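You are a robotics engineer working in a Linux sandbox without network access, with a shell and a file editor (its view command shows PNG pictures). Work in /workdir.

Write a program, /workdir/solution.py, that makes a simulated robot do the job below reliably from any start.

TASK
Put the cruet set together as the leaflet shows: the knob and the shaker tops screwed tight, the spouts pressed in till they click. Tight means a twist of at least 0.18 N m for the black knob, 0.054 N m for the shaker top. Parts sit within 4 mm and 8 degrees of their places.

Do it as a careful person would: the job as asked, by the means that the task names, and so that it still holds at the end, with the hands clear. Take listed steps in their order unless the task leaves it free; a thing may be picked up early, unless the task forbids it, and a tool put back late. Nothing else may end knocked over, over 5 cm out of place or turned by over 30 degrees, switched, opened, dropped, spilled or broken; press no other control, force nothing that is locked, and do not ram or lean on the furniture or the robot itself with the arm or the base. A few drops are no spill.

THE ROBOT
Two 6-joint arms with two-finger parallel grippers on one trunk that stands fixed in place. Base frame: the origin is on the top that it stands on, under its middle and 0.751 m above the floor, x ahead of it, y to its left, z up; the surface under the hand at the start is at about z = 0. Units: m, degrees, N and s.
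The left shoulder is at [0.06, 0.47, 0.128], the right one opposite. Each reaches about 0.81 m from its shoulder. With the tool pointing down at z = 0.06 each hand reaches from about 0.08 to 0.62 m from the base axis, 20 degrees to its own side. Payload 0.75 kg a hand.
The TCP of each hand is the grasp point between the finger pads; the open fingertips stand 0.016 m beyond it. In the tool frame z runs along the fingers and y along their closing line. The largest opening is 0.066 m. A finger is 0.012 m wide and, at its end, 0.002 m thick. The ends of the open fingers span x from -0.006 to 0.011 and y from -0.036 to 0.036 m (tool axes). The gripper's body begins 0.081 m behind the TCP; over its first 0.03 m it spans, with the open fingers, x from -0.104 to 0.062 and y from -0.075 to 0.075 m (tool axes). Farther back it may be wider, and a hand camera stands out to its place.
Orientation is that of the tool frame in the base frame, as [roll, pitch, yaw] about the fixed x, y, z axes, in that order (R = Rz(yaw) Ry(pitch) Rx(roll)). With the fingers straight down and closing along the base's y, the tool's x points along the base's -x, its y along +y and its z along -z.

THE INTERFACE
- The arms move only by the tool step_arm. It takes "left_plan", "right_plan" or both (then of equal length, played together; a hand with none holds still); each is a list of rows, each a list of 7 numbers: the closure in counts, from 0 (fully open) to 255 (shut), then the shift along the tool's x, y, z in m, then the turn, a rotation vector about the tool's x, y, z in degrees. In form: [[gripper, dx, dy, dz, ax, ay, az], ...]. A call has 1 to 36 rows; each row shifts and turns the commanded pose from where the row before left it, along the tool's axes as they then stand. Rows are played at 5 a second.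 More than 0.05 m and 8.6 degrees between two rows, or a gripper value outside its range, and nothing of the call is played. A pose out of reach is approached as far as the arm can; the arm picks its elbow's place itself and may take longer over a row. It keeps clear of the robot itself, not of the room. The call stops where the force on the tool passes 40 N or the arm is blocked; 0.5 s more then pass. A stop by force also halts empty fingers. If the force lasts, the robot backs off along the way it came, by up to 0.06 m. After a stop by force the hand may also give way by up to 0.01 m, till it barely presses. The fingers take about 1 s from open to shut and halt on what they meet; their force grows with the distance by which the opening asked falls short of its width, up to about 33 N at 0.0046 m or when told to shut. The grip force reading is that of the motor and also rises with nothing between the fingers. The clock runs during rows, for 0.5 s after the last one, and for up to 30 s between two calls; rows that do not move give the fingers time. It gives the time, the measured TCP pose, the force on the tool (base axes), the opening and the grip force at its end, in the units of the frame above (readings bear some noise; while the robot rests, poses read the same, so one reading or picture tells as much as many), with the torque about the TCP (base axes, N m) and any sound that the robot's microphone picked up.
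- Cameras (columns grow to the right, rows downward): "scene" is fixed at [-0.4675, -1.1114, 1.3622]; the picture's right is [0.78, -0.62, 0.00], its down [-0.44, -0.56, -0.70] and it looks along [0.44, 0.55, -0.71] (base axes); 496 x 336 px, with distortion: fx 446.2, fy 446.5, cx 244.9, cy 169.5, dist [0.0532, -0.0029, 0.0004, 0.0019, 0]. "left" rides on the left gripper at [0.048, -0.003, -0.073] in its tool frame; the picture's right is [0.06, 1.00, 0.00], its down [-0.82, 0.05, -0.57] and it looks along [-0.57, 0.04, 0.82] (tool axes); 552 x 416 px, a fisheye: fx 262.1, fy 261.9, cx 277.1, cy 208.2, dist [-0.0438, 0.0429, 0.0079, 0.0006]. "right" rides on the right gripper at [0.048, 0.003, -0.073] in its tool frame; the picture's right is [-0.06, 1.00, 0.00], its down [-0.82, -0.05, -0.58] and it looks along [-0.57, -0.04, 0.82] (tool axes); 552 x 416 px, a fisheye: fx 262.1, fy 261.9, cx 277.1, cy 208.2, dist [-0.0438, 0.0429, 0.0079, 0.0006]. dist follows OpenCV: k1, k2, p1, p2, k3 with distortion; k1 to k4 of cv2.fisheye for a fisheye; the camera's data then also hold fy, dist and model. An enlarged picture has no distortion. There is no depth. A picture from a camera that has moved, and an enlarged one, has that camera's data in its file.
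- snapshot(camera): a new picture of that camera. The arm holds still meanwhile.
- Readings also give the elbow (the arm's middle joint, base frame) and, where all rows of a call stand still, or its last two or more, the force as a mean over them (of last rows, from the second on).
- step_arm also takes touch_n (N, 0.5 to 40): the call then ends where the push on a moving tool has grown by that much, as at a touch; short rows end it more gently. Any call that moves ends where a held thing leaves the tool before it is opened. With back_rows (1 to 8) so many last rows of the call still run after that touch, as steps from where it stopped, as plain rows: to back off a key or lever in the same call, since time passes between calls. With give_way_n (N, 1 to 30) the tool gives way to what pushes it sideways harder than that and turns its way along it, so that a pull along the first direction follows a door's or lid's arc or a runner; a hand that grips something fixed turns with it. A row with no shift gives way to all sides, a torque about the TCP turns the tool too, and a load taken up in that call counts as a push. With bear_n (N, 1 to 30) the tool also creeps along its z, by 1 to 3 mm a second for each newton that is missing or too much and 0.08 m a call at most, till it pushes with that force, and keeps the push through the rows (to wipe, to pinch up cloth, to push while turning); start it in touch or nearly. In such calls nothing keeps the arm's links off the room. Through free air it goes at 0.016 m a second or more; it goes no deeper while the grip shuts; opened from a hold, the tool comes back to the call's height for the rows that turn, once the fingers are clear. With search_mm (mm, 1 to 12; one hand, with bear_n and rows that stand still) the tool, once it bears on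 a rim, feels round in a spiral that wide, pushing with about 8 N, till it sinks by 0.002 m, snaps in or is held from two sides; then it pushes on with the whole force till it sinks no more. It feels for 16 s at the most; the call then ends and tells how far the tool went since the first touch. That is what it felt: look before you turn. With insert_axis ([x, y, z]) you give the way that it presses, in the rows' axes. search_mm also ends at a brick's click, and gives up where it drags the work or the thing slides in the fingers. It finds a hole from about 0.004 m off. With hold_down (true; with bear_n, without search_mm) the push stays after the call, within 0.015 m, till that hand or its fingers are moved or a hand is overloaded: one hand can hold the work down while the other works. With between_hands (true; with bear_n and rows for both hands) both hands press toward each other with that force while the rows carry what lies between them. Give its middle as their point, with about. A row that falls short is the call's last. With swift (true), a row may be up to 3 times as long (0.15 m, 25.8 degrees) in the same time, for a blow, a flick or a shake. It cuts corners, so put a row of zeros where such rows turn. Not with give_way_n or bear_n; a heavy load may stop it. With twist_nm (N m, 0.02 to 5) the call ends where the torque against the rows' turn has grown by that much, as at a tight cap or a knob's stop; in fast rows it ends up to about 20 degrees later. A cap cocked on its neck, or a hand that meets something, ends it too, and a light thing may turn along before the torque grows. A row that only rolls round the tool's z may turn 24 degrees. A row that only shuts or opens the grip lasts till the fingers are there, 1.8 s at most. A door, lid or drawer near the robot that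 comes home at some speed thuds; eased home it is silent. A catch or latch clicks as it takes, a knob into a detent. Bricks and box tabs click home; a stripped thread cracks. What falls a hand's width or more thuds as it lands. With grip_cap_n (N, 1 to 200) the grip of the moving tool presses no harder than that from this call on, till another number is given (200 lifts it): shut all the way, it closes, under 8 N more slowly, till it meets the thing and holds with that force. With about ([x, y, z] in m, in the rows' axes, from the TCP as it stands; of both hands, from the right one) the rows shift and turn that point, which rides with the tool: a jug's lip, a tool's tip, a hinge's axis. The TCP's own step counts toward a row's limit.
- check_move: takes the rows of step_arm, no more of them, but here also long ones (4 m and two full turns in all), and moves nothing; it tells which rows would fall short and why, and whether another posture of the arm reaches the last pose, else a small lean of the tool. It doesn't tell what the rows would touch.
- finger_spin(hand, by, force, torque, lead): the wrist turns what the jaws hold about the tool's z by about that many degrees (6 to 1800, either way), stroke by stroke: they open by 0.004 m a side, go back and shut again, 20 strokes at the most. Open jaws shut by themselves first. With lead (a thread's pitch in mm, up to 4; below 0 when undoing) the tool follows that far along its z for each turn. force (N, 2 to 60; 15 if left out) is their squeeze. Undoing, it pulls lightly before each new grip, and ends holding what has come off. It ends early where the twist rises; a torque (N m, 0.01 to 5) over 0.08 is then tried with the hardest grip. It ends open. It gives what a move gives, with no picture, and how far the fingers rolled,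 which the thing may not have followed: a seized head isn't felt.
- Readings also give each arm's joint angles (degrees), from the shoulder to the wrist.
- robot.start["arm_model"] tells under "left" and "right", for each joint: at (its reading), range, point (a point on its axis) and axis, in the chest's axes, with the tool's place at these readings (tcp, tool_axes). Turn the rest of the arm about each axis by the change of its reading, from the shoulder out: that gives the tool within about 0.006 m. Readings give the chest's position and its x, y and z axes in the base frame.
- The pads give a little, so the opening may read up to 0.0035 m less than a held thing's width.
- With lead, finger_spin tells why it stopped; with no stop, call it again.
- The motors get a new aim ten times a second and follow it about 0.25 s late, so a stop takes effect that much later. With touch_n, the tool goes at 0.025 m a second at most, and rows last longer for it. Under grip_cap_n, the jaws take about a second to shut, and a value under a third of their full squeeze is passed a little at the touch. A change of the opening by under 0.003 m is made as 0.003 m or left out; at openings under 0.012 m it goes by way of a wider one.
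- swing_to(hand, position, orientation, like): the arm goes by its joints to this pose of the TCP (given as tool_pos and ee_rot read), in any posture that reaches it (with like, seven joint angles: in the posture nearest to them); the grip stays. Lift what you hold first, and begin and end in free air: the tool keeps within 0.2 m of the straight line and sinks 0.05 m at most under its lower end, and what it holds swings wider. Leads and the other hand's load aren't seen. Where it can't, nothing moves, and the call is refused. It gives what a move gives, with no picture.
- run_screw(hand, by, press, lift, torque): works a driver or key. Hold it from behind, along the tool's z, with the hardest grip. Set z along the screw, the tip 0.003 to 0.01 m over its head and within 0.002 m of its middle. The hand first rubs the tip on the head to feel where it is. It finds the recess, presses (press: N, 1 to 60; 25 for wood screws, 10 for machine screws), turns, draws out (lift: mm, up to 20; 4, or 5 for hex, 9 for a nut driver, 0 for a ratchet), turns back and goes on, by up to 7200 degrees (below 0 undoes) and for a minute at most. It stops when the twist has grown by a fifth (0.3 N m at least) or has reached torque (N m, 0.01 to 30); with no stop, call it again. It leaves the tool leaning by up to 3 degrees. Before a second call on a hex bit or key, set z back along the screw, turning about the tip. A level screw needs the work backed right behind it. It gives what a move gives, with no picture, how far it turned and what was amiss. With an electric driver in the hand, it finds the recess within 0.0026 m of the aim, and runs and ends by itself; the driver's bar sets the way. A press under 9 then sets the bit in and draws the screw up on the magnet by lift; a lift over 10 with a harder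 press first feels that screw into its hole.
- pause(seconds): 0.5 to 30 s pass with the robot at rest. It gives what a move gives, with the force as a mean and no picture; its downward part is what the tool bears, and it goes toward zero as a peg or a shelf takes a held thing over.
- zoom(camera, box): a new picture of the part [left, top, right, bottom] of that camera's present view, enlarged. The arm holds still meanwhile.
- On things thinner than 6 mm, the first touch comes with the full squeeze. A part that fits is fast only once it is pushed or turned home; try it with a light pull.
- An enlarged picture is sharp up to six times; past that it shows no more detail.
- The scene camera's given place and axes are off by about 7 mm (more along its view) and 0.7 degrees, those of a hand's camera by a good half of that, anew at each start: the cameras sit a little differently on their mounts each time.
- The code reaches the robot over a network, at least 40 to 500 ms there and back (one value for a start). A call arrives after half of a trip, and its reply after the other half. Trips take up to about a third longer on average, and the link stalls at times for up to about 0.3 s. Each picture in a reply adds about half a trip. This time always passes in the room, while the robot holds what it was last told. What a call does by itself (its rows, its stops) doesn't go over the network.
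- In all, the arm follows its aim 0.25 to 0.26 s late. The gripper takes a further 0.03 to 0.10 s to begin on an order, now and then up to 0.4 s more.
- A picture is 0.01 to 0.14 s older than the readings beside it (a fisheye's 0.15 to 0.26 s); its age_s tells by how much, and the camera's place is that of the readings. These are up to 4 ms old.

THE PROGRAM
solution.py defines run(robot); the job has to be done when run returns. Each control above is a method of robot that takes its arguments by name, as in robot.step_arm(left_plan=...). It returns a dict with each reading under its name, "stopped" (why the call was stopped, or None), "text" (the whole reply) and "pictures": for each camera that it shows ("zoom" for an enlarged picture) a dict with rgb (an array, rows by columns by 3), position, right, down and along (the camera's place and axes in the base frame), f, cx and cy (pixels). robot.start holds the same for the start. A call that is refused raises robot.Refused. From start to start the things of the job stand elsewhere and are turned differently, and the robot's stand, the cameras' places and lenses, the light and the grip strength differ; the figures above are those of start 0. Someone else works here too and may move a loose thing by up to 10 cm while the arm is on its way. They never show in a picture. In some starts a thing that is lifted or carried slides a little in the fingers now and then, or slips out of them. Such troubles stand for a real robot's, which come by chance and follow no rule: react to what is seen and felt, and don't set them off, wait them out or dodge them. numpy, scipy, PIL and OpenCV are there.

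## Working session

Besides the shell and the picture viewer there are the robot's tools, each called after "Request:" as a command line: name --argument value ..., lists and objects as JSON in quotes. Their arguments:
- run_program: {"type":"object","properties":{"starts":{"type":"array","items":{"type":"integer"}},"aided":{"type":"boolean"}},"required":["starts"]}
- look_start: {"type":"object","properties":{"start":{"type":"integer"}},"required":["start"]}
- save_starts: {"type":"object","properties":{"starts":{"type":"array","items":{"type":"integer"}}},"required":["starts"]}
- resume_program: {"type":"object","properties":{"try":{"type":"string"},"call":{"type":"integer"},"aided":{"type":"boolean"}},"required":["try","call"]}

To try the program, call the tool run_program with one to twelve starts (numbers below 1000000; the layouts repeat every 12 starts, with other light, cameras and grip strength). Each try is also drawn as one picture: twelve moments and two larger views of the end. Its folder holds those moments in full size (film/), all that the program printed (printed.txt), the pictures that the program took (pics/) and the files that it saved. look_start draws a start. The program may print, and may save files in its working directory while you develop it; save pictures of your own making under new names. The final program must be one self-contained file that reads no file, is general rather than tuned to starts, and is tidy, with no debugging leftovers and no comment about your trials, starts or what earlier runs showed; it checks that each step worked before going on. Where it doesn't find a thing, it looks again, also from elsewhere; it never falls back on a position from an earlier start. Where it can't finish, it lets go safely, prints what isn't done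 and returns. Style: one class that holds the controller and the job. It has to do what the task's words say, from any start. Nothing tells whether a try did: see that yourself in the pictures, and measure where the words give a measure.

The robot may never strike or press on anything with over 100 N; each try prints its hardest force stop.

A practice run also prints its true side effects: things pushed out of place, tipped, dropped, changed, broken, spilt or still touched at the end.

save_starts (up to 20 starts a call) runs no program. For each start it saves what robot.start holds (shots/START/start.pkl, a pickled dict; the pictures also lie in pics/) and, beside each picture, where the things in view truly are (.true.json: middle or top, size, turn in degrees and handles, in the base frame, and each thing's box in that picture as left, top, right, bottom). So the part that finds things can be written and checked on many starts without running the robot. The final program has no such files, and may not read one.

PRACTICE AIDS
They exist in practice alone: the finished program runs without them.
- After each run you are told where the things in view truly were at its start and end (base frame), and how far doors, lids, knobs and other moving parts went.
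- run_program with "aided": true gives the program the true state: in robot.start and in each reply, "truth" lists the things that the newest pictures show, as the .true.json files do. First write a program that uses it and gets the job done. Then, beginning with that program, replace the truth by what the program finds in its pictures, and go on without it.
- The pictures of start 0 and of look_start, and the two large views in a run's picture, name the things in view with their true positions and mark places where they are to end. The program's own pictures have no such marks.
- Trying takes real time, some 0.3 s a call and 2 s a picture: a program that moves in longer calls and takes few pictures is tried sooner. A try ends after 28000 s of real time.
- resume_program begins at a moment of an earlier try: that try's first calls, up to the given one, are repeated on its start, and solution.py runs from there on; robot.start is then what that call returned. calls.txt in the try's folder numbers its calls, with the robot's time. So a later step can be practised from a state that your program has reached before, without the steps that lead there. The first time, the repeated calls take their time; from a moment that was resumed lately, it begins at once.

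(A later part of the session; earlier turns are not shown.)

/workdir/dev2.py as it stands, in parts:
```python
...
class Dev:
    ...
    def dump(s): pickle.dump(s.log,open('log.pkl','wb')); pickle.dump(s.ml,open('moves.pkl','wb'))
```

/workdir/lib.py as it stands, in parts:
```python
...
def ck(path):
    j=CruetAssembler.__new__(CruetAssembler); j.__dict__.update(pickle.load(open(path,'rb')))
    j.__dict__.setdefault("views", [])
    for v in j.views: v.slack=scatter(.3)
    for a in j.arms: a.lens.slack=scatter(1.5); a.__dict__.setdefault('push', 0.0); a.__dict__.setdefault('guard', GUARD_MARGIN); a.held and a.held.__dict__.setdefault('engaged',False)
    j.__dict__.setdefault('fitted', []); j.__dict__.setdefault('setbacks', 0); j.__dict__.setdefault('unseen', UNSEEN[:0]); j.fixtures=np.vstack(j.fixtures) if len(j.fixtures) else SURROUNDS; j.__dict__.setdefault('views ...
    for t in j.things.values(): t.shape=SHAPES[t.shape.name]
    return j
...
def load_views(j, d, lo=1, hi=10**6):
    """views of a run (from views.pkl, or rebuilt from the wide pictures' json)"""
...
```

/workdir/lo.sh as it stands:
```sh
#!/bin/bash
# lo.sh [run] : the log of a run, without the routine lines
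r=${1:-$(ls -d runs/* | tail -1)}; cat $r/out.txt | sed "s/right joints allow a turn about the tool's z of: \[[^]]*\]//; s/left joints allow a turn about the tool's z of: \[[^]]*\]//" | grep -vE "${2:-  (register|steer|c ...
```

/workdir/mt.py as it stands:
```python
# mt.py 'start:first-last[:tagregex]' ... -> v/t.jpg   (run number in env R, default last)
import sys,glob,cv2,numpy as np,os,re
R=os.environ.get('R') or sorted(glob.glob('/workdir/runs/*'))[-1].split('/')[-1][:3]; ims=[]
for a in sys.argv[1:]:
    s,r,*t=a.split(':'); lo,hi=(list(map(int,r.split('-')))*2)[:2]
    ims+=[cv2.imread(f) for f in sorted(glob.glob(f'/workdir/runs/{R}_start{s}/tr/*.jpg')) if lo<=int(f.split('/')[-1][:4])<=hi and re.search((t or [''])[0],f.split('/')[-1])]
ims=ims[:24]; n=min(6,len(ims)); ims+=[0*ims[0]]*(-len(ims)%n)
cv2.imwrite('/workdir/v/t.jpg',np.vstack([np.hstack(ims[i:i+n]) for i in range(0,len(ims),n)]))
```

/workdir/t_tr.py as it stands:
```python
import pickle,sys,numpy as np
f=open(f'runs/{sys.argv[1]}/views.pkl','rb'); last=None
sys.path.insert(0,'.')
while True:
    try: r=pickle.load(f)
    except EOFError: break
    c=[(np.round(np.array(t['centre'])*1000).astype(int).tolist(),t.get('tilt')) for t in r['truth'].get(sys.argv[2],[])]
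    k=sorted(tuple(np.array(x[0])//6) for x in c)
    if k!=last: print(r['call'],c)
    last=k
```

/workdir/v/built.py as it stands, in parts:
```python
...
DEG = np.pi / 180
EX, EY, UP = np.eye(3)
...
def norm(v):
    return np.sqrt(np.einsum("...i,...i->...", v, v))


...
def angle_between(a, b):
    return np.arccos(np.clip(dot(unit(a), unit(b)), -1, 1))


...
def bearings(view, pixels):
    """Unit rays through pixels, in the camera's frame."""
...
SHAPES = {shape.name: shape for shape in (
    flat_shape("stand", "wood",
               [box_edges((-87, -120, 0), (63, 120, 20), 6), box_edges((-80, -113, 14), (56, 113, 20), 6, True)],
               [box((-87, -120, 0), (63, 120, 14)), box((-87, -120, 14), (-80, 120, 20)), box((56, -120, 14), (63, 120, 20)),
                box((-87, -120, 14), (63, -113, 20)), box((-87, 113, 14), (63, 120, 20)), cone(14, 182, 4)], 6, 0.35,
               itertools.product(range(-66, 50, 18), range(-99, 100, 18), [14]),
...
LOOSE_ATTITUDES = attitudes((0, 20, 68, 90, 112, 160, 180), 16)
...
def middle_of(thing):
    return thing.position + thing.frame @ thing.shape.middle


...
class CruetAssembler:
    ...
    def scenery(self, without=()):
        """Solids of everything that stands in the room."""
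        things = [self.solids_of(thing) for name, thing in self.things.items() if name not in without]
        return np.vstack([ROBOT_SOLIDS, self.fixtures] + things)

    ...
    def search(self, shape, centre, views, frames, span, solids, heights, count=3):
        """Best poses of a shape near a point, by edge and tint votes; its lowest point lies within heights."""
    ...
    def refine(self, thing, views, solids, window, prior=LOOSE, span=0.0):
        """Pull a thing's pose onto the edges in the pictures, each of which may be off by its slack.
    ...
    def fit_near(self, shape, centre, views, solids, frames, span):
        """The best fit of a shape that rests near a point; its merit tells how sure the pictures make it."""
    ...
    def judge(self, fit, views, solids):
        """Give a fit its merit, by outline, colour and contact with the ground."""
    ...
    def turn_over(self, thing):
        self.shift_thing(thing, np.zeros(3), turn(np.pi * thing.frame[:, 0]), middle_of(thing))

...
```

```bash
cd /workdir && f() { ./lo.sh runs/045_start$1 "register" | awk -v a=$2 -v b=$3 '{n=substr($1,2)+0} n>=a && n<=b' | sed 's/the commanded pose is now the measured one//g; s/stopped in row/row/g' | cut -c1-${4:-185}; }; echo 33; f 33 795 809; f 33 838 854; echo 36; f 36 612 628; echo 37; f 37 822 834;  grep -h "held thing left" runs/045_start3[367]/out.txt | grep STOP | sed 's/.*measured one//'; sed -n 806,809p runs/045_start33/calls.txt; sed -n 851,854p runs/045_start33/calls.txt; sed -n 625,628p runs/045_start36/calls.txt; sed -n 831,834p runs/045_start37/calls.txt
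```

```text
33
[796 1809s c240]    inspect set merit 0.35 lead 0.00 sup 0.69 d [-0.5 -0.9 -0.2] tilt 0 
[800 1818s c241]    inspect pepper merit 0.46 lead 0.19 sup 0.74 d [-0.1 -0.1 -2.2] tilt 0 TRUE [-0.6  1.2  0.7] tilt 0
[800 1818s c242] pick pepper right lean -30 h 46 touch 16 merit 2.83 at [ 399.6 -385.2   11.5] z [ 2.3 -4.5 -8.7]
[803 1825s c242]    reach_for pepper sup 0.79 n 72 d [-0.1  0.6 -0.6] rot [-0.6 -0.3  0. ] sh [0.1] sd [0.4 0.4 0.7]
[804 1826s c242]   steer 1 [-0.6  0.6 -0.7]
[805 1828s c242]   steer 1 [-0.8 -0.6 -0.5]
[808 1831s c243]    check_grip pepper sup 0.77 n 62 d [ 0.2 -1.3 -0.6] rot [ 1.   0.1 -0.3] sh [0.2] sd [0.4 0.5 0.6]
[808 1831s c243]   width 34.9 force 20.7
[809 1834s c243] STOP step_arm drive travel row 6 (right hand): the held thing left the tool;  |  row 6 (right hand): the held thing lef
[809 1834s c243] SETBACK the right arm was stopped: row 6 (right hand): the held thing left the tool;  @ fit_part>line_up>carry>travel>drive>follow
[845 1920s c258]    inspect pepper merit 0.44 lead 0.20 sup 0.73 d [-1.2  1.9  0.3] tilt 91 TRUE [-1.5  0.9 -0.2] tilt 90
[845 1920s c258] STOCK missing [] pepper 33
[845 1920s c258] pick pepper right lean -60 h 46 touch 15 merit 1.60 at [ 409.4 -369.6   29.4] z [-5.6 -0.4 -8.3]
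[848 1927s c259]    reach_for pepper sup 0.75 n 84 d [-0.6 -1.4 -0.7] rot [ 0.2 -0.4  0.5] sh [0.1] sd [0.6 0.4 0.5]
[849 1929s c259]   steer 1 [0.1 0.8 0.1]
[850 1930s c259]   steer 1 [-0.4  0.3 -0.1]
[853 1934s c259]    check_grip pepper sup 0.76 n 75 d [ 0.2 -0.2 -0.2] rot [ 0.3 -0.5 -0.2] sh [0.1] sd [0.6 0.4 0.4]
[853 1934s c259]   width 34.8 force 17.9
[854 1938s c260] STOP step_arm drive travel row 4 (right hand): the held thing left the tool;  |  row 4 (right hand): the held thing lef
[854 1938s c260] SETBACK the right arm was stopped: row 4 (right hand): the held thing left the tool;  @ fit_part>line_up>carry>travel>drive>follow
36
[614 1269s c181]    inspect set merit 0.45 lead 0.00 sup 0.69 d [1.4 0.  1.4] tilt 0 
[618 1277s c183]    inspect pepper merit 0.40 lead 0.17 sup 0.79 d [-0.3 -3.8 -1. ] tilt 0 TRUE [ 3.9 -0.   1.4] tilt 0
[618 1277s c183] pick pepper right lean -30 h 46 touch 16 merit 2.83 at [ 321.1 -260.     9.6] z [-2.1  4.5 -8.7]
[621 1287s c184]    reach_for pepper sup 0.80 n 75 d [ 1.8 -1.  -0.5] rot [0.1 0.  0. ] sh [0.1] sd [0.4 0.4 0.7]
[622 1288s c184]   steer 1 [-0.8  0.2  0.3]
[623 1290s c184]   steer 1 [ 1.  -0.2 -0.6]
[626 1293s c184]    check_grip pepper sup 0.79 n 62 d [ 0.3  0.5 -0.2] rot [-0.3  0.2 -0.3] sh [0.2] sd [0.4 0.5 0.6]
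[626 1293s c184]   width 34.9 force 20.3
[628 1299s c186] STOP step_arm drive travel row 6 (right hand): the held thing left the tool;  |  row 6 (right hand): the held thing lef
[628 1299s c186] SETBACK the right arm was stopped: row 6 (right hand): the held thing left the tool;  @ fit_part>line_up>carry>travel>drive>follow
37
[823 1804s c204]    inspect top merit 0.69 lead 0.44 sup 0.88 d [-0.9  0.3 -0.5] tilt 0 
[823 1804s c204] pick top 3 left lean 15 h 12 touch 6 merit 2.35 at [140.6 300.    0. ] z [-2.6  0.4 -9.7]
[827 1816s c205]    reach_for top sup 0.81 n 35 d [ 0.7 -0.8 -0.5] rot [-0. -0.  0.] sh [0.1] sd [0.8 0.4 0.7]
[828 1818s c205]   steer 1 [ 0.3 -0.7  0.1]
[829 1819s c205]   steer 1 [ 0.4  1.4 -0.4]
[832 1823s c205]    check_grip top sup 0.89 n 42 d [-0.7 -0.4 -0.6] rot [-0.1 -0.2 -0.1] sh [0.2] sd [0.6 0.3 0.6]
[832 1823s c205]   width 33.2 force 19.4
[834 1832s c207] SOUND thud
[834 1832s c207] STOP step_arm drive travel row 7 (left hand): the held thing left the tool;  |  heard: thud row 7 (left hand): the held
[834 1832s c207] SETBACK the left arm was stopped: row 7 (left hand): the held thing left the tool;  @ fit_part>line_up>carry>travel>drive>follow
 [259.  191.3 106.6] [ 388.6 -349.9  202.9]
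 [260.8 235.4 191.2] [ 457.2 -348.5  141.6]
 [301.6 422.1 299.5] [ 298.5 -245.4  138.4]
 [111.4 345.8 186.6] [ 299.  -419.4  300.9]
806 1829.3 s step_arm
807 1831.0 s step_arm
808 1831.1 s zoom
809 1833.8 s step_arm
851 1932.5 s step_arm
852 1934.1 s step_arm
853 1934.3 s zoom
854 1937.6 s step_arm
625 1292.8 s step_arm
626 1292.8 s zoom
627 1296.8 s step_arm
628 1299.4 s step_arm
831 1822.6 s step_arm
832 1822.8 s zoom
833 1828.3 s step_arm
834 1831.5 s step_arm
```

```bash
cd /workdir && cat > f.sh <<'E'
#!/bin/bash
# f.sh RUNDIR first last [hide] [width]
./lo.sh runs/$1 "${4:-register|steer}" | awk -v a=$2 -v b=$3 '/^\[/{n=substr($1,2)+0; if(n>=a && n<=b) print}' | sed 's/the commanded pose is now the measured one//g; s/stopped in row/row/g; s/ [0-9]*s c[0-9]*\]/]/; s/ sh \[.*//' | cut -c1-${5:-160}
E
chmod +x f.sh; ./f.sh 045_start37 834 932; R=045 python3 mt.py '37:840-903:insp|check|sight|reach'; python3 t_tr.py 045_start37 top | tail -5
```

```text
[834] SOUND thud
[834] STOP step_arm drive travel row 7 (left hand): the held thing left the tool;  |  heard: thud row 7 (left hand): the held
[834] SETBACK the left arm was stopped: row 7 (left hand): the held thing left the tool;  @ fit_part>line_up>carry>travel>drive>follow
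[836] ===== top 3 1
[841]    inspect set merit 0.59 lead 0.00 sup 0.78 d [-0.1  0.  -0.1] tilt 0 
[845]    inspect top merit 0.21 lead 0.08 sup 0.34 d [  3.8 -10.1  -3.7] tilt 93 
[847]    inspect top merit 0.16 lead 0.01 sup 0.38 d [5.6 0.4 1.3] tilt 66 
[847] SEARCH ['top 3']
[871]    inspect top merit 0.63 lead 0.11 sup 0.81 d [ 2.   0.  -2.4] tilt 2 
[871] STOCK missing [] top 3 55
[871] pick top 3 left lean -15 h 12 touch 6 merit 2.44 at [ 69.  283.2   0. ] z [-0.2  2.6 -9.7]
[874]    reach_for top sup 0.78 n 48 d [ 1.1 -0.   2.2] rot [-0.1 -0.1 -0. ]
[879]    check_grip top sup 0.87 n 38 d [0.4 0.1 0.5] rot [-0.6 -0.1  0. ]
[879]   width 32.2 force 19.1
[881]    check_grip top sup 0.85 n 38 d [ 0.2 -0.   0.2] rot [ 0.1 -0.   0. ]
[886]    sight_in top sup 0.46 n 43 d [ 1.4  1.6 -0.3] rot [-0.1  0.   0. ]
[889]    sight_in top sup 0.69 n 82 d [1.  2.1 0.7] rot [0.4 0.8 0. ]
[895]   lower to 4.3 short 8.2 off [ 0.6 -0.9] F [0.3, -2.0, 16.5]
[896]   circle 1.0 at 8.0 short 4.6 off [ 0.4 -0.2] F [1.1, -5.7, 3.0]
[897]   circle 1.6 at 8.0 short 4.7 off [0.8 0.7] F [-0.3, 5.6, 5.1]
[898]   circle 2.2 at 8.0 short 4.7 off [ 1.1 -0.2] F [1.4, -5.2, 3.6]
[899]   circle 2.8 at 8.0 short 4.5 off [ 1.5 -0.7] F [1.2, -6.1, 2.4]
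[900]   circle 3.4 at 7.0 short 5.5 off [ 1.  -0.2] F [0.1, 2.4, 3.9]
[901]   circle 1.8 at 4.5 short 7.9 off [ 0.9 -0.4] F [0.8, -4.3, 6.1]
[902]   circle 4.0 at 7.0 short 5.4 off [1.1 0.3] F [-2.4, 5.7, 5.0]
[903]   circle 2.6 at 4.5 short 7.8 off [ 1.1 -0.7] F [0.6, -3.5, 6.0]
[903] SETBACK the top 3 does not go into its place @ fit_part>start_thread>feed
[907] ===== top 3 2
[912]    inspect set merit 0.59 lead 0.00 sup 0.79 d [ 0.9 -2.   0.7] tilt 0 
[917]    check_grip top sup 0.78 n 39 d [0.7 0.7 0.4] rot [ 0.6 -0.3 -0. ]
[919]    sight_in top sup 0.79 n 40 d [-0.2 -0.1  0.1] rot [ 0.5 -0.3  0. ]
[922]    sight_in top sup 0.68 n 85 d [-0.5  0.6  0.1] rot [ 0.6 -0.1  0. ]
[924]   lower to 4.8 short 8.3 off [ 0.  -0.5] F [-1.2, 2.6, 9.2]
[925]   circle 1.0 at 8.7 short 4.7 off [-0.6 -0.8] F [1.0, -5.6, 2.0]
[926]   circle 1.6 at 8.7 short 4.8 off [ 0.2 -1.2] F [0.0, -2.9, -0.8]
[927]   circle 2.2 at 8.7 short 4.5 off [ 0.  -0.4] F [-0.4, 3.5, 1.6]
[928]   circle 2.8 at 8.7 short 4.2 off [-0.8 -1.2] F [0.9, -4.1, 1.5]
[929]   circle 3.4 at 7.7 short 5.1 off [-0.6 -0.2] F [-1.0, 6.1, 3.3]
[930]   circle 1.8 at 5.2 short 7.6 off [-0.1 -1.7] F [1.0, -4.5, 4.5]
[931]   circle 4.0 at 7.7 short 4.9 off [ 0.6 -1.2] F [1.3, -6.9, 1.9]
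[932]   circle 2.6 at 5.2 short 7.7 off [ 0.6 -0.5] F [-0.3, 0.0, -1.6]
[932] SETBACK the top 3 does not go into its place @ fit_part>start_thread>feed
0 []
```

View /workdir/v/t.jpg

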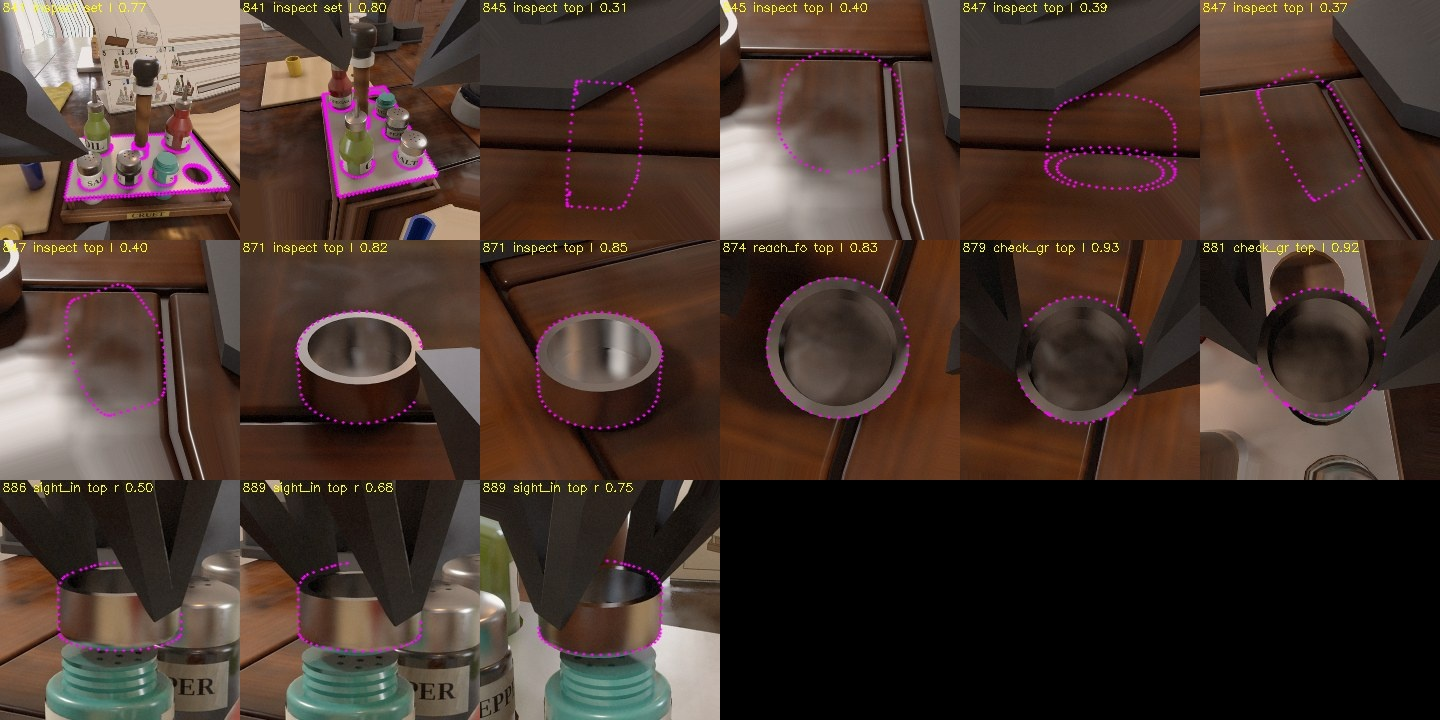

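```bash
cd /workdir && cat src/c_vision.py; cat st_insp.py | head -40
```

```text
    # ------------------------------------------------------------------ fitting shapes to pictures

    @staticmethod
    def pixel_size(view, point):
        """Width of a pixel at a point, in metres."""
        across = frame_along(point - view.centre)[:, :2].T * MM
        return MM / norm(project(view, point + across) - project(view, point)).mean()

    @staticmethod
    def tones(rgb):
        """Log brightness and two log colour ratios."""
        mix = np.array([[0.3, 0.5, 0.2], [1.0, -1.0, 0.0], [0.0, -1.0, 1.0]], np.float32)
        return np.log(rgb.astype(np.float32) + 10) @ mix.T

    @staticmethod
    def tint_match(view, tones, tint):
        """How much more pixels look like a tint than like the table or the boards, from 0 to 1."""
        def likeness(name):
            offset = (tones - view.arm.light - TINTS[name][0]) / TINTS[name][1]
            return 1 / (1 + dot(offset, offset) / 8) ** 4

        own = likeness(tint)
        return own / (own + likeness("table") + likeness("board") * (tint != "board") + 0.07)

    @staticmethod
    def sample(image, pixels):
        pixels = np.clip(pixels, -5, 2000).astype(np.float32)
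        return cv2.remap(image, pixels[..., 0], pixels[..., 1], cv2.INTER_LINEAR, borderMode=cv2.BORDER_REPLICATE)

    @staticmethod
    def view_balls(view):
        """Balls of both arms as they stood when a picture was taken."""
        found = []
        for arm, reading, opening in view.postures:
            position, frame, _, points = arm_frames(arm, reading + arm.errors[:6])
            balls = hand_balls(opening)
            if arm is view.arm:
                balls = balls[:2 * len(FINGER_BALLS)]
            balls[:, :3] = position + balls[:, :3] @ frame.T
            links = np.vstack([np.linspace(points[1], points[2], 8), np.linspace(points[2], points[3], 8)[:-1]])
            found += [balls * [1, 1, 1, 1.15] + [0, 0, 0, MM], np.c_[links, np.full(len(links), 0.035)]]
        return np.vstack(found)

    def unblocked(self, view, points, solids):
        """Which points lie inside a picture with nothing known in front of them."""
        pixels, offset = project(view, points), points - view.centre
        depth = norm(offset)
        rays = offset / depth[:, None]
        clear = ((pixels > 3) & (pixels < np.array(view.size) - 4)).all(1) & (rays @ view.frame[:, 2] > 0.42)
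        if not clear.any():
            return clear
        balls = self.view_balls(view)
        towards = balls[:, :3] - view.centre
        along = rays @ towards.T
        covered = (dot(towards, towards) - along ** 2 < balls[:, 3] ** 2) & (along > 0) & (along < depth[:, None] + 2 * MM)
        clear &= ~covered.any(1)
        clear[clear] = ~hidden_by(solids, view.centre, points[clear])
        return clear

    def patch(self, view, centre, radius, step):
        """The picture redrawn on a square that faces the camera, with the points of that square."""
        axes = frame_along(centre - view.centre)
        marks = np.arange(-int(radius / step), int(radius / step) + 1) * step
        points = centre + marks[None, :, None] * axes[:, 0] + marks[:, None, None] * axes[:, 1]
        blur = 0.45 * step / self.pixel_size(view, centre)
        image = cv2.GaussianBlur(view.rgb, (0, 0), blur) if blur > 0.6 else view.rgb
        return self.tones(self.sample(image, project(view, points))), points, axes

    @staticmethod
    def edge_directions(tones):
        """For each pixel the doubled angle of its edge, as a vector that is longer for a clearer edge."""
        smooth = cv2.GaussianBlur(tones, (0, 0), 0.7) * np.float32([1, 1.6, 1.6])
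        gx, gy = (cv2.Sobel(smooth, -1, *order, scale=0.125) for order in ((1, 0), (0, 1)))
        power = dot(gx, gx) + dot(gy, gy)
        scale = 1 / (power + 0.35 * cv2.GaussianBlur(power, (0, 0), 2.0) + 0.02 ** 2)
        return np.dstack([(dot(gx, gx) - dot(gy, gy)) * scale, 2 * dot(gx, gy) * scale])

    def search(self, shape, centre, views, frames, span, solids, heights, count=3):
        """Best poses of a shape near a point, by edge and tint votes; its lowest point lies within heights."""
        step = shape.spacing / 2.2
        moves = ball_grid(span, 2 * step)
        slide = int(span / step) + 1
        total = np.zeros((len(frames), len(moves)), np.float32)
        for view in views:
            tones, square, axes = self.patch(view, centre, (shape.reach + span) * 1.15 + 4 * step, step)
            size, depth = len(square), norm(centre - view.centre)
            coarse = square[::4, ::4] + (view.centre - square[::4, ::4]) * (shape.reach * 0.6 / depth)
            clear = self.unblocked(view, coarse.reshape(-1, 3), solids).reshape(coarse.shape[:2])
            if not clear.any():
                continue
            clear = np.kron(clear, np.ones((4, 4), np.float32))[2:, 2:]
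            clear = np.pad(clear, (0, 2), "edge")[:size, :size]
            maps = np.dstack([self.edge_directions(tones), np.full((size, size), -0.2)]) * clear[..., None]
            tints = np.dstack([(self.tint_match(view, tones, tint) - 0.3) * clear for tint in shape.tints])

            def windows(image, points):
                local = (points + centre - view.centre) @ axes
                corner = np.rint(local[:, :2] / local[:, 2:] * depth / step).astype(int) + size // 2 - slide
                corner = np.clip(corner, 0, size - 2 * slide - 1)
                strips = np.lib.stride_tricks.sliding_window_view(image, (2 * slide + 1, 2 * slide + 1), (1, 2))
                return strips[:, corner[:, 1], corner[:, 0]].reshape(-1, (2 * slide + 1) ** 2)

            maps, tints = (np.ascontiguousarray(np.moveaxis(image, 2, 0), np.float32) for image in (maps, tints))
            eyes = (view.centre - centre) @ frames + shape.middle
            local = (moves + centre - view.centre) @ axes
            cell = np.clip(np.rint(local[:, :2] / local[:, 2:] * depth / step).astype(int) + slide, 0, 2 * slide)
            cell = cell[:, 1] * (2 * slide + 1) + cell[:, 0]
            trust = min(1.0, 1.1 * MM / self.pixel_size(view, centre))
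            for k, (points, tangents, weights) in enumerate(zip(*outline(shape, eyes))):
                shown = weights > 0
                along = tangents[shown] @ frames[k].T @ axes
                angle = 2 * np.arctan2(along[:, 1], along[:, 0])
                mix = np.float32([-np.cos(angle), -np.sin(angle), np.ones_like(angle)] * weights[shown])
                votes = mix.ravel() @ windows(maps, (points[shown] - shape.middle) @ frames[k].T)
                skin = shape.skin
                area = skin[:, 6] * dot(unit(eyes[k] - skin[:, :3]), skin[:, 3:6]) / (shape.spacing * TINT_BAND)
                skin, area = skin[area > 0], area[area > 0]
                mix = np.float32(area * (skin[:, 7] == np.arange(len(tints))[:, None]))
                votes += mix.ravel() @ windows(tints, (skin[:, :3] - shape.middle) @ frames[k].T)
                votes = cv2.dilate(votes.reshape(2 * slide + 1, -1), np.ones((3, 3)), iterations=int(slack_of(view) / step + 0.3))
                total[k] += trust * votes.ravel()[cell]
        lowest = ((shape.hull - shape.middle) @ frames[:, 2].T).min(0)
        lowest = centre[2] + moves[:, 2] + lowest[:, None]
        total[(lowest < heights[0] - 1.5 * step) | (lowest > heights[1] + 1.5 * step)] = -1e6
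        poses = []
        for _ in range(count):
            k, m = np.unravel_index(total.argmax(), total.shape)
            poses.append(Record(shape=shape, position=centre + moves[m] - frames[k] @ shape.middle, frame=frames[k]))
            axis = 2 if shape.turned else 0
            alike = frames[:, :, axis] @ frames[k, :, axis] > np.cos(25 * DEG)
            total[np.ix_(alike, norm(moves - moves[m]) < 6 * MM)] = -1e6
        return poses

    def find_edges(self, view, image, points, tangents, window, grain):
        """For outline samples: the direction across, the offset to the best edge, and its strength."""
        across = unit(np.cross(tangents, points - view.centre))
        pixels = project(view, points)
        side, ahead = ((project(view, points + grain * way) - pixels) for way in (across, tangents))
        half = int(2.2 * window / grain) + 2
        marks = np.arange(-half, half + 1)
        line = pixels[:, None] + marks[:, None] * side[:, None]
        lines = [self.sample(image, line + k * ahead[:, None]).astype(np.float32) for k in (-2, -1, 0, 1, 2)]
        behind, tones, beyond = (self.tones(sum(part) / len(part)) * np.float32([1, 1.6, 1.6])
                                 for part in (lines[:2], lines, lines[3:]))
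        change, askew = norm(tones[:, 2:] - tones[:, :-2]), norm(beyond - behind)[:, 2:-2]
        before, here, after = change[:, :-2], change[:, 1:-1], change[:, 2:]
        offsets = (marks[2:-2] + 0.5 * (after - before) / np.maximum(2 * here - before - after, 1e-6)) * grain
        strength = (here >= before) * (here > after) * here ** 2 / (here ** 2 + 0.06 ** 2 + 2 * askew ** 2 + 0.1 * change.max(1)[:, None] ** 2)
        best = np.arange(len(points)), (strength * np.exp(-0.5 * np.minimum((offsets / window) ** 2, 50))).argmax(1)
        return across, np.clip(offsets[best], -3 * window, 3 * window), np.minimum(1.15 * strength[best], 1)

    def seen_outline(self, thing, view, solids):
        """Points, tangents and weights of the part of a thing's outline that a picture should show."""
        eye = (view.centre - thing.position) @ thing.frame
        points, tangents, weights = (part[0] for part in outline(thing.shape, eye[None]))
        points, shown = thing.position + points @ thing.frame.T, weights > 0
        shown[shown] = self.unblocked(view, points[shown], solids)
        return points[shown], tangents[shown] @ thing.frame.T, weights[shown]

    def edge_votes(self, thing, view, solids, span):
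        """How well a thing's outline lies on a picture's edges for a square of shifts across the line of sight."""
        points, tangents, weights = self.seen_outline(thing, view, solids)
        if len(points) < 6:
            return np.zeros((1, 1), np.float32), np.zeros((1, 1, 3)), np.eye(3)[:, :2]
        middle = points.mean(0)
        pixel, axes = self.pixel_size(view, middle), frame_along(middle - view.centre)[:, :2]
        step = max(0.5 * MM, pixel, span / 16)
        marks = np.arange(-int(span / step), int(span / step) + 1) * step
        shifts = marks[:, None, None] * axes[:, 0] + marks[:, None] * axes[:, 1]
        small = cv2.resize(view.rgb, None, fx=pixel / step, fy=pixel / step, interpolation=cv2.INTER_AREA)
        pixels = (project(view, points[:, None] + shifts.reshape(-1, 3)) + 0.5) * pixel / step - 0.5
        along = project(view, points + MM * tangents) - project(view, points)
        angle = 2 * np.arctan2(along[:, 1], along[:, 0])
        votes = -np.einsum("kn,nmk->m", np.array([np.cos(angle), np.sin(angle)]) * weights,
                           self.sample(self.edge_directions(self.tones(small)), pixels))
        return np.float32(np.maximum(votes, 0)).reshape(shifts.shape[:2]), shifts, axes / step

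    def slide(self, thing, views, solids, span, prior):
        """The shift of a thing, and a further one for each picture, that lay its outline best on their edges."""
        moves = ball_grid(span, max(0.5 * MM, span / 10))
        total, found = np.zeros(len(moves)), []
        for view in views:
            votes, shifts, axes = self.edge_votes(thing, view, solids, span + 3 * slack_of(view))
            across = unit(axes.T)
            firmness = across.T @ np.linalg.inv(across @ view.slack @ across.T) @ across
            loose = cv2.dilate(votes, np.uint8(dot(shifts @ firmness, shifts) < 2.5))
            total += loose[tuple(np.clip(np.rint(moves @ axes).astype(int) + len(votes) // 2, 0, len(votes) - 1).T)]
            found.append((votes.ravel(), shifts.reshape(-1, 3), across.T @ across, firmness))
        move = moves[((total + 1) * np.exp(-0.02 * dot(moves @ prior[:3, :3], moves))).argmax()]
        extras = []
        for votes, shifts, flatten, firmness in found:
            rest = shifts - move @ flatten
            extras.append(rest[((votes + 1) * np.exp(-0.05 * dot(rest @ firmness, rest))).argmax()] * (votes.size > 1))
        return move, extras

    def refine(self, thing, views, solids, window, prior=LOOSE, span=0.0):
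        """Pull a thing's pose onto the edges in the pictures, each of which may be off by its slack.

        The prior is a 6 x 6 information matrix for shift and turn about the shape's middle.
        """
        moved, shifts = np.zeros(6), np.zeros((len(views), 3))
        if span or max(map(slack_of, views)) > MM:
            moved[:3], shifts = self.slide(thing, views, solids, span, prior)
        shape, frame, sights = thing.shape, thing.frame, []
        position, middle = thing.position + moved[:3], middle_of(thing) + moved[:3]
        for view, shift in zip(views, shifts):
            pixel = self.pixel_size(view, middle)
            grain = max(0.7 * pixel, 0.25 * MM)
            sights.append(Record(view=view, grain=grain, shift=shift, image=view.rgb if grain < 1.3 * pixel
                                 else cv2.GaussianBlur(view.rgb, (0, 0), 0.45 * grain / pixel)))
        for round_ in range(8):
            information, pull = prior.copy(), -prior @ moved
            for sight in sights:
                view, reach = sight.view, max(window * 0.72 ** round_, 0.45 * MM, 1.1 * sight.grain)
                eye = (view.centre - position - sight.shift) @ frame
                points, tangents, weights = (part[0] for part in outline(shape, eye[None]))
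                points, tangents = position + points @ frame.T, tangents @ frame.T
                if round_ in (0, 4):
                    sight.clear = weights > 0
                    sight.clear[sight.clear] = self.unblocked(view, points[sight.clear], solids)
                shown = sight.clear & (weights > 0)
                own, tug, sight.tally = np.zeros((6, 6)), np.zeros(6), (0, 0, 0)
                if shown.sum() >= 4:
                    across, offsets, strength = self.find_edges(view, sight.image, points[shown] + sight.shift,
                                                                tangents[shown], reach, sight.grain)
                    near = np.exp(-0.25 * (offsets / reach) ** 2)
                    rows = np.hstack([across, np.cross(points[shown] - middle, across)])
                    weighted = rows.T * weights[shown] * strength * near / (0.6 * MM + sight.grain) ** 2
                    own, tug = weighted @ rows, weighted @ offsets
                    sight.tally = (weights[shown] @ (strength * near ** 2), weights[shown].sum(), weights.sum())
                firmness = np.linalg.inv(view.slack)
                sight.slack = np.linalg.inv(own[:3, :3] + firmness)
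                taken = sight.slack @ (tug[:3] - firmness @ sight.shift)
                sight.shift, sight.follows = sight.shift + taken, sight.slack @ own[:3]
                information += own - own[:, :3] @ sight.follows
                pull += tug - own[:, :3] @ taken
            step = np.linalg.solve(information, pull)
            for sight in sights:
                sight.shift = sight.shift - sight.follows @ step
            moved += step
            middle, frame = middle + step[:3], turn(step[3:]) @ frame
            position = middle - frame @ shape.middle
        tally = np.array([sight.tally for sight in sights], float).reshape(-1, 3)
        return Record(shape=shape, position=position, frame=frame, spread=np.linalg.inv(information), tally=tally,
                      shifts=[(sight.shift, sight.slack) for sight in sights], support=tally[:, 0].sum() / (tally[:, 1].sum() + 3),
                      sightings=(tally[:, 1] / (tally[:, 2] + 1e-9)).sum())
import re,glob,sys,numpy as np,collections
D=collections.defaultdict(list)
for f in glob.glob(f'runs/{sys.argv[1]}_*/out.txt'):
    for l in open(f):
        m=re.search(r'inspect (\w+) merit ([\d.]+) lead ([\d.]+) sup ([\d.]+) d \[.*?\] tilt (\d+) ?(?:TRUE \[(.*?)\] tilt (\d+))?',l)
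        if m:
            ok='?' if not m[6] else 'T' if np.linalg.norm(np.array(m[6].split(),float))<10 else 'F'
            D[m[1],ok].append((float(m[2]),float(m[4])))
for k in sorted(D):
    a=np.array(D[k]); p=[0,15,50,100] if k[1]!='F' else [50,85,100]
    print('%-8s %s n=%3d merit'%(*k,len(a)),np.percentile(a[:,0],p).round(2),'sup',np.percentile(a[:,1],p).round(2))
```

```bash
cd /workdir && cat > t_flip.py <<'E'
# collects close-view sets of turned things from logs, fits both orientations, stores tallies
from lib import *
import re
out=[]
for d in sys.argv[2:]:
    cks=sorted(glob.glob(d+'/ck_*')); 
    if not cks: continue
    L=[(int(m[1]),m[2],l) for l in open(d+'/out.txt') for m in [re.match(r'\[(\d+) .*inspect (\w+) merit',l)] if m and m[2] not in('set','rack','stand','stem','collar','oil','vinegar')]
    for n,(call,kind,l) in enumerate(L):
        sup=float(re.search(r'sup ([\d.]+)',l)[1])
        c=[k for k in cks if int(k.split('ck_')[1][:4])<call]
        if sup<0.55 or not c: continue
        j=ck(c[-1]); third=n and L[n-1][1]==kind and call-L[n-1][0]<=3
        V=[v for v in load_views(j,d,call-12,call) if v.dist is None][-(3 if third else 2):]
        if len(V)<2: continue
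        rays=[bearings(v,np.array([v.size])/2.)[0]@v.frame.T for v in V]
        A=[np.eye(3)-np.outer(r,r) for r in rays]; centre=np.linalg.solve(sum(A),sum(a@v.centre for a,v in zip(A,V)))
        names=[k for k,t in j.things.items() if t.shape.name==kind]
        near=[k for k in names if norm(middle_of(j.things[k])-centre)<0.15 and k not in j.fitted]
        solids=j.scenery(sorted(near,key=lambda k:norm(middle_of(j.things[k])-centre))[:1])
        best=j.fit_near(SHAPES[kind],centre,V,solids,LOOSE_ATTITUDES,0.011)
        if best is None or best.support<0.5: continue
        other=Record(shape=best.shape,position=best.position,frame=best.frame); j.turn_over(other)
        other=j.refine(other,V,solids,1.1*best.shape.spacing); j.judge(other,V,solids)
        T=[t for t in V[-1].truth.get(kind,[]) if norm(middle_of(best)-t['centre'])<0.015]
        tilt=angle_between(best.frame[:,2],UP)/DEG
        a,b=best.tally.sum(0),other.tally.sum(0)
        print(d[5:],call,kind,len(V),'tilt %.0f true %s'%(tilt,T[0].get('tilt') if T else '?'),'merit %.2f %.2f sup %.2f %.2f'%(best.merit,other.merit,best.support,other.support),'m/n %.0f/%.0f %.0f/%.0f'%(a[0],a[1],b[0],b[1]),'ev %.1f'%(a[0]-b[0]-0.45*(a[1]-b[1])),flush=True)
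        out.append((d,call,kind,c[-1],centre,len(V),best.position,best.frame))
pickle.dump(out,open(sys.argv[1],'wb'))
E
(python3 t_flip.py v/flipA.pkl runs/045_start{33,34,35} runs/044_start{20,21} runs/043_start19 > v/flipA.txt 2>&1 &
python3 t_flip.py v/flipB.pkl runs/045_start{36,37,26} runs/042_start{13,14,18} runs/044_start22 > v/flipB.txt 2>&1; wait); cat v/flip?.txt | sort -k3,3 -s | awk '{print}' | grep -E " (top|pot|liner|knob|lid) " | cut -c1-110
```

```text
045_start33 289 knob 2 tilt 1 true 0 merit 0.60 0.30 sup 0.92 0.44 m/n 99/104 61/138 ev 52.6
045_start34 227 knob 2 tilt 1 true 0 merit 0.53 0.25 sup 0.91 0.42 m/n 80/85 51/118 ev 44.3
045_start35 226 knob 2 tilt 1 true 0 merit 0.51 0.24 sup 0.93 0.41 m/n 100/105 64/152 ev 57.4
044_start20 240 knob 2 tilt 1 true 0 merit 0.51 0.23 sup 0.93 0.42 m/n 97/102 65/151 ev 54.1
044_start21 299 knob 2 tilt 0 true 0 merit 0.60 0.27 sup 0.91 0.41 m/n 90/97 56/133 ev 50.6
043_start19 273 knob 2 tilt 1 true 0 merit 0.41 0.20 sup 0.91 0.45 m/n 102/109 68/149 ev 52.6
045_start36 268 knob 2 tilt 1 true 0 merit 0.45 0.23 sup 0.90 0.40 m/n 91/98 53/129 ev 52.2
045_start37 228 knob 2 tilt 1 true 0 merit 0.60 0.26 sup 0.93 0.39 m/n 95/99 57/143 ev 57.9
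045_start26 257 knob 2 tilt 1 true 0 merit 0.51 0.23 sup 0.92 0.39 m/n 99/104 58/145 ev 59.4
044_start22 281 knob 2 tilt 1 true 0 merit 0.52 0.25 sup 0.91 0.42 m/n 97/104 65/150 ev 52.8
045_start34 1029 lid 2 tilt 1 true 0 merit 0.76 0.33 sup 0.90 0.39 m/n 110/119 83/208 ev 66.9
045_start35 983 lid 2 tilt 37 true 37 merit 0.80 0.37 sup 0.93 0.48 m/n 126/133 103/211 ev 57.8
044_start20 1131 lid 2 tilt 0 true 0 merit 0.77 0.28 sup 0.92 0.55 m/n 124/132 117/209 ev 42.2
043_start19 1033 lid 2 tilt 2 true 0 merit 0.70 0.31 sup 0.90 0.57 m/n 120/130 120/208 ev 34.7
045_start36 1116 lid 2 tilt 2 true 0 merit 0.77 0.36 sup 0.89 0.44 m/n 102/112 89/201 ev 52.8
045_start26 1058 lid 2 tilt 7 true 8 merit 0.78 0.48 sup 0.91 0.56 m/n 112/120 101/176 ev 36.0
045_start34 987 liner 2 tilt 0 true 0 merit 0.77 0.70 sup 0.88 0.84 m/n 162/182 95/109 ev 34.6
045_start35 931 liner 2 tilt 90 true 90 merit 0.71 0.63 sup 0.95 0.80 m/n 116/119 145/179 ev -2.1
044_start20 1089 liner 2 tilt 0 true 0 merit 0.68 0.59 sup 0.92 0.89 m/n 175/187 114/126 ev 32.9
043_start19 981 liner 2 tilt 0 true 0 merit 0.66 0.60 sup 0.85 0.83 m/n 159/183 81/96 ev 38.1
045_start36 1070 liner 2 tilt 0 true 0 merit 0.69 0.62 sup 0.86 0.84 m/n 152/173 99/114 ev 26.6
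045_start26 1012 liner 2 tilt 0 true 0 merit 0.68 0.61 sup 0.79 0.77 m/n 145/180 98/123 ev 21.7
045_start34 956 pot 2 tilt 90 true 90 merit 0.78 0.72 sup 0.93 0.83 m/n 161/171 143/169 ev 16.8
045_start35 897 pot 2 tilt 0 true 0 merit 0.61 0.52 sup 0.86 0.83 m/n 181/208 110/130 ev 35.9
044_start20 1057 pot 2 tilt 0 true 0 merit 0.67 0.48 sup 0.89 0.76 m/n 178/196 69/87 ev 60.4
043_start19 939 pot 2 tilt 0 true ? merit 0.72 0.64 sup 0.91 0.89 m/n 177/191 80/87 ev 50.4
045_start26 975 pot 2 tilt 0 true 0 merit 0.85 0.65 sup 0.94 0.81 m/n 195/205 77/92 ev 67.3
045_start34 691 top 2 tilt 29 true ? merit 0.72 0.37 sup 0.87 0.55 m/n 104/116 117/210 ev 29.3
045_start34 778 top 2 tilt 1 true ? merit 0.65 0.25 sup 0.85 0.60 m/n 62/70 111/183 ev 1.6
045_start34 871 top 2 tilt 0 true ? merit 0.72 0.28 sup 0.84 0.59 m/n 75/86 111/184 ev 8.0
045_start35 634 top 2 tilt 0 true 0 merit 0.67 0.24 sup 0.85 0.59 m/n 68/78 110/182 ev 5.6
045_start35 721 top 2 tilt 1 true ? merit 0.68 0.25 sup 0.88 0.57 m/n 65/71 109/187 ev 8.5
045_start35 812 top 2 tilt 1 true ? merit 0.56 0.21 sup 0.80 0.54 m/n 60/72 100/181 ev 9.3
044_start20 779 top 2 tilt 1 true 0 merit 0.64 0.29 sup 0.78 0.55 m/n 91/114 105/188 ev 19.5
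044_start20 876 top 2 tilt 1 true ? merit 0.62 0.26 sup 0.84 0.61 m/n 63/72 112/181 ev -0.2
044_start20 964 top 2 tilt 1 true ? merit 0.54 0.27 sup 0.71 0.58 m/n 83/114 117/198 ev 3.3
043_start19 673 top 2 tilt 2 true ? merit 0.55 0.26 sup 0.83 0.62 m/n 52/59 95/151 ev -1.9
043_start19 758 top 2 tilt 1 true 0 merit 0.64 0.26 sup 0.84 0.61 m/n 62/71 113/182 ev -0.7
043_start19 853 top 2 tilt 2 true ? merit 0.64 0.26 sup 0.82 0.59 m/n 66/78 111/185 ev 3.2
045_start36 750 top 2 tilt 1 true ? merit 0.61 0.28 sup 0.89 0.62 m/n 63/69 117/184 ev -1.2
045_start36 842 top 2 tilt 1 true ? merit 0.68 0.28 sup 0.91 0.58 m/n 66/70 108/185 ev 9.8
045_start36 929 top 2 tilt 0 true ? merit 0.59 0.28 sup 0.85 0.67 m/n 59/66 107/158 ev -7.1
045_start37 633 top 2 tilt 1 true ? merit 0.64 0.30 sup 0.75 0.60 m/n 89/115 119/195 ev 5.4
045_start37 717 top 2 tilt 1 true ? merit 0.69 0.30 sup 0.82 0.60 m/n 77/91 109/179 ev 7.9
045_start37 823 top 2 tilt 0 true ? merit 0.69 0.25 sup 0.88 0.60 m/n 65/71 111/182 ev 4.2
045_start37 871 top 2 tilt 2 true ? merit 0.64 0.52 sup 0.82 0.91 m/n 91/108 182/198 ev -50.5
045_start26 691 top 2 tilt 1 true ? merit 0.65 0.24 sup 0.84 0.58 m/n 62/71 106/178 ev 4.4
045_start26 774 top 2 tilt 1 true ? merit 0.64 0.22 sup 0.80 0.56 m/n 71/86 106/187 ev 10.8
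045_start26 879 top 2 tilt 0 true ? merit 0.66 0.25 sup 0.75 0.58 m/n 83/107 108/184 ev 10.0
```

```bash
cd /workdir && cat v/flip?.txt | python3 -c "
import sys,re,collections
D=collections.defaultdict(list)
for l in sys.stdin:
    m=re.search(r'(\d+) (\w+) (\d) tilt (\d+) true (\S+) merit (\S+) (\S+) sup (\S+) (\S+) m/n (\d+)/(\d+) (\d+)/(\d+)',l)
    if not m: print(l[:100]); continue
    a=list(map(float,m.groups()[5:])); ev=a[4]-a[6]-0.66*(a[5]-a[7])+60*(a[0]-a[1])
    D[m[2]].append('%.0f%s'%(ev,'' if m[5]=='?' or abs(int(m[4])-int(m[5]))<20 else '!'))
for k,v in D.items(): print(k,*v)
"; ./f.sh 045_start33 600 690
```

```text
knob 78 68 83 81 78 73 72 87 85 79
spout 84 74 77 84 127 103 29 85 129 117 58 69 106 127 118 90 113 118 93 96 64 97
salt 97 80 74 77 35 -50! 73 82
pepper 42 44 52 5 45 22 55 46 53 41
sugar 110 97 105 76 52 88 61
top 70 50 55 52 58 53 56 45 38 35 45 48 42 58 31 43 49 54 -24 51 57 50
pot 20 25 48 33 55
liner 23 15 26 24 18 14
lid 112 100 87 75 96 66
dipper 100 63 79 77 76 73
[600]   lower to 18.3 short 0.4 off [-0.5 -0.7] F [-0.7, 0.6, -0.9]
[601]   lower to 9.8 short 1.4 off [-0.2 -0.2] F [0.8, 0.8, 0.0]
[602]   lower to -2.5 short 2.6 off [-0.1 -0.2] F [0.1, -0.7, 4.3]
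[605]    see_in_seat vinegar sup 0.80 n 42 d [-0.6 -0.1 -0.2] rot [ 0.4 -0.2  0. ]
[605]   seen height -0.2
[605] DONE vinegar vinegar [0, 0, 0] t0
[605] ===== spout 1 0
[609]    inspect set merit 0.29 lead 0.00 sup 0.63 d [-0.6 -0.8 -0.5] tilt 0 
[613]    inspect spout merit 0.43 lead 0.32 sup 0.76 d [ 0.7 -0.4 -0.3] tilt 86 TRUE [-0.8  0.8  0. ] tilt 86
[613]   handover right 75 h 4 -> (15, 35, array([ 161.5, -160.4,  161.6]))
[613] pick spout 1 right lean 75 h 4 touch 8 merit -0.58 at [ 149.7 -349.    11.7] z [-1.8 -0.8 -9.8]
[617]    reach_for spout sup 0.79 n 116 d [ 0.2  0.9 -0.1] rot [ 0.  -0.  -0.1]
[620] SETBACK the spout 1 was not gripped properly @ fit_part>fetch>pick>pick>grip
[624] ===== spout 1 1
[628]    inspect set merit 0.30 lead 0.00 sup 0.67 d [ 0.4 -1.  -0.2] tilt 0 
[632]    inspect spout merit 0.39 lead 0.31 sup 0.72 d [ 0.2 -2.3 -1.5] tilt 86 TRUE [-1.3  1.2  1.4] tilt 86
[632]   handover right 75 h 4 -> (-30, 42, array([384.7,  26.3, 187.7]))
[632] pick spout 1 right lean 75 h 4 touch 8 merit -0.47 at [ 150.1 -350.3   11.6] z [-1.7 -0.7 -9.8]
[635]    reach_for spout sup 0.76 n 116 d [ 0.3  1.3 -0.1] rot [ 0.  -0.1 -0. ]
[638] SETBACK the spout 1 was not gripped properly @ fit_part>fetch>pick>pick>grip
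[642] ===== spout 1 2
[646]    inspect set merit 0.30 lead 0.00 sup 0.68 d [ 0.2 -0.6 -0.1] tilt 0 
[650]    inspect spout merit 0.39 lead 0.30 sup 0.73 d [-0.4 -1.1 -1.5] tilt 86 TRUE [-1.2  1.   1.3] tilt 86
[650]   handover right 75 h 15 -> (-15, 38, array([331.7, -29.2, 161. ]))
[650] pick spout 1 right lean 75 h 15 touch 11 merit -0.61 at [ 150.1 -350.1   11.6] z [-1.7 -0.7 -9.8]
[653]    reach_for spout sup 0.36 n 116 d [ 1.   5.2 -0.2] rot [-0.  -0.   0.1]
[656] SETBACK the spout 1 was not gripped properly @ fit_part>fetch>pick>pick>grip
[660] ===== spout 1 3
[664]    inspect set merit 0.34 lead 0.00 sup 0.71 d [-0.4  0.5 -0.1] tilt 0 
[668]    inspect spout merit 0.11 lead 0.03 sup 0.31 d [-2.8 -2.9 10.3] tilt 110 TRUE [  0.6  -1.3 -10.5] tilt 86
[668] SEARCH ['spout 1']
```

```bash
cd /workdir && R=045 python3 mt.py '33:605-690:insp|check|reach'; python3 t_tr.py 045_start33 spout | head
```

```text
0 [([265, -212, 22], 92), ([171, -339, 13], 86)]
653 [([265, -212, 22], 91), ([150, -284, 12], 91), ([171, -340, 13], 86)]
700 [([265, -212, 22], 91), ([151, -284, 36], 92), ([150, -284, 12], 92), ([171, -340, 13], 86)]
703 [([265, -212, 22], 91), ([317, 30, 173], 1), ([151, -284, 36], 92), ([150, -284, 12], 92)]
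705 [([265, -212, 22], 91), ([311, 29, 154], 1), ([151, -284, 36], 92), ([150, -284, 12], 92)]
720 [([265, -212, 22], 91), ([311, 27, 134], 0), ([151, -284, 36], 92), ([150, -284, 12], 92)]
737 [([263, -209, 47], 91), ([311, 27, 134], 0), ([263, -209, 22], 91), ([151, -284, 36], 92)]
739 [([235, -85, 171], 1), ([311, 27, 134], 0), ([263, -209, 47], 91), ([263, -209, 22], 91)]
741 [([230, -86, 154], 1), ([311, 27, 134], 0), ([263, -209, 47], 91), ([263, -209, 22], 91)]
756 [([228, -86, 134], 0), ([311, 27, 134], 0), ([263, -209, 47], 91), ([263, -209, 22], 91)]
```

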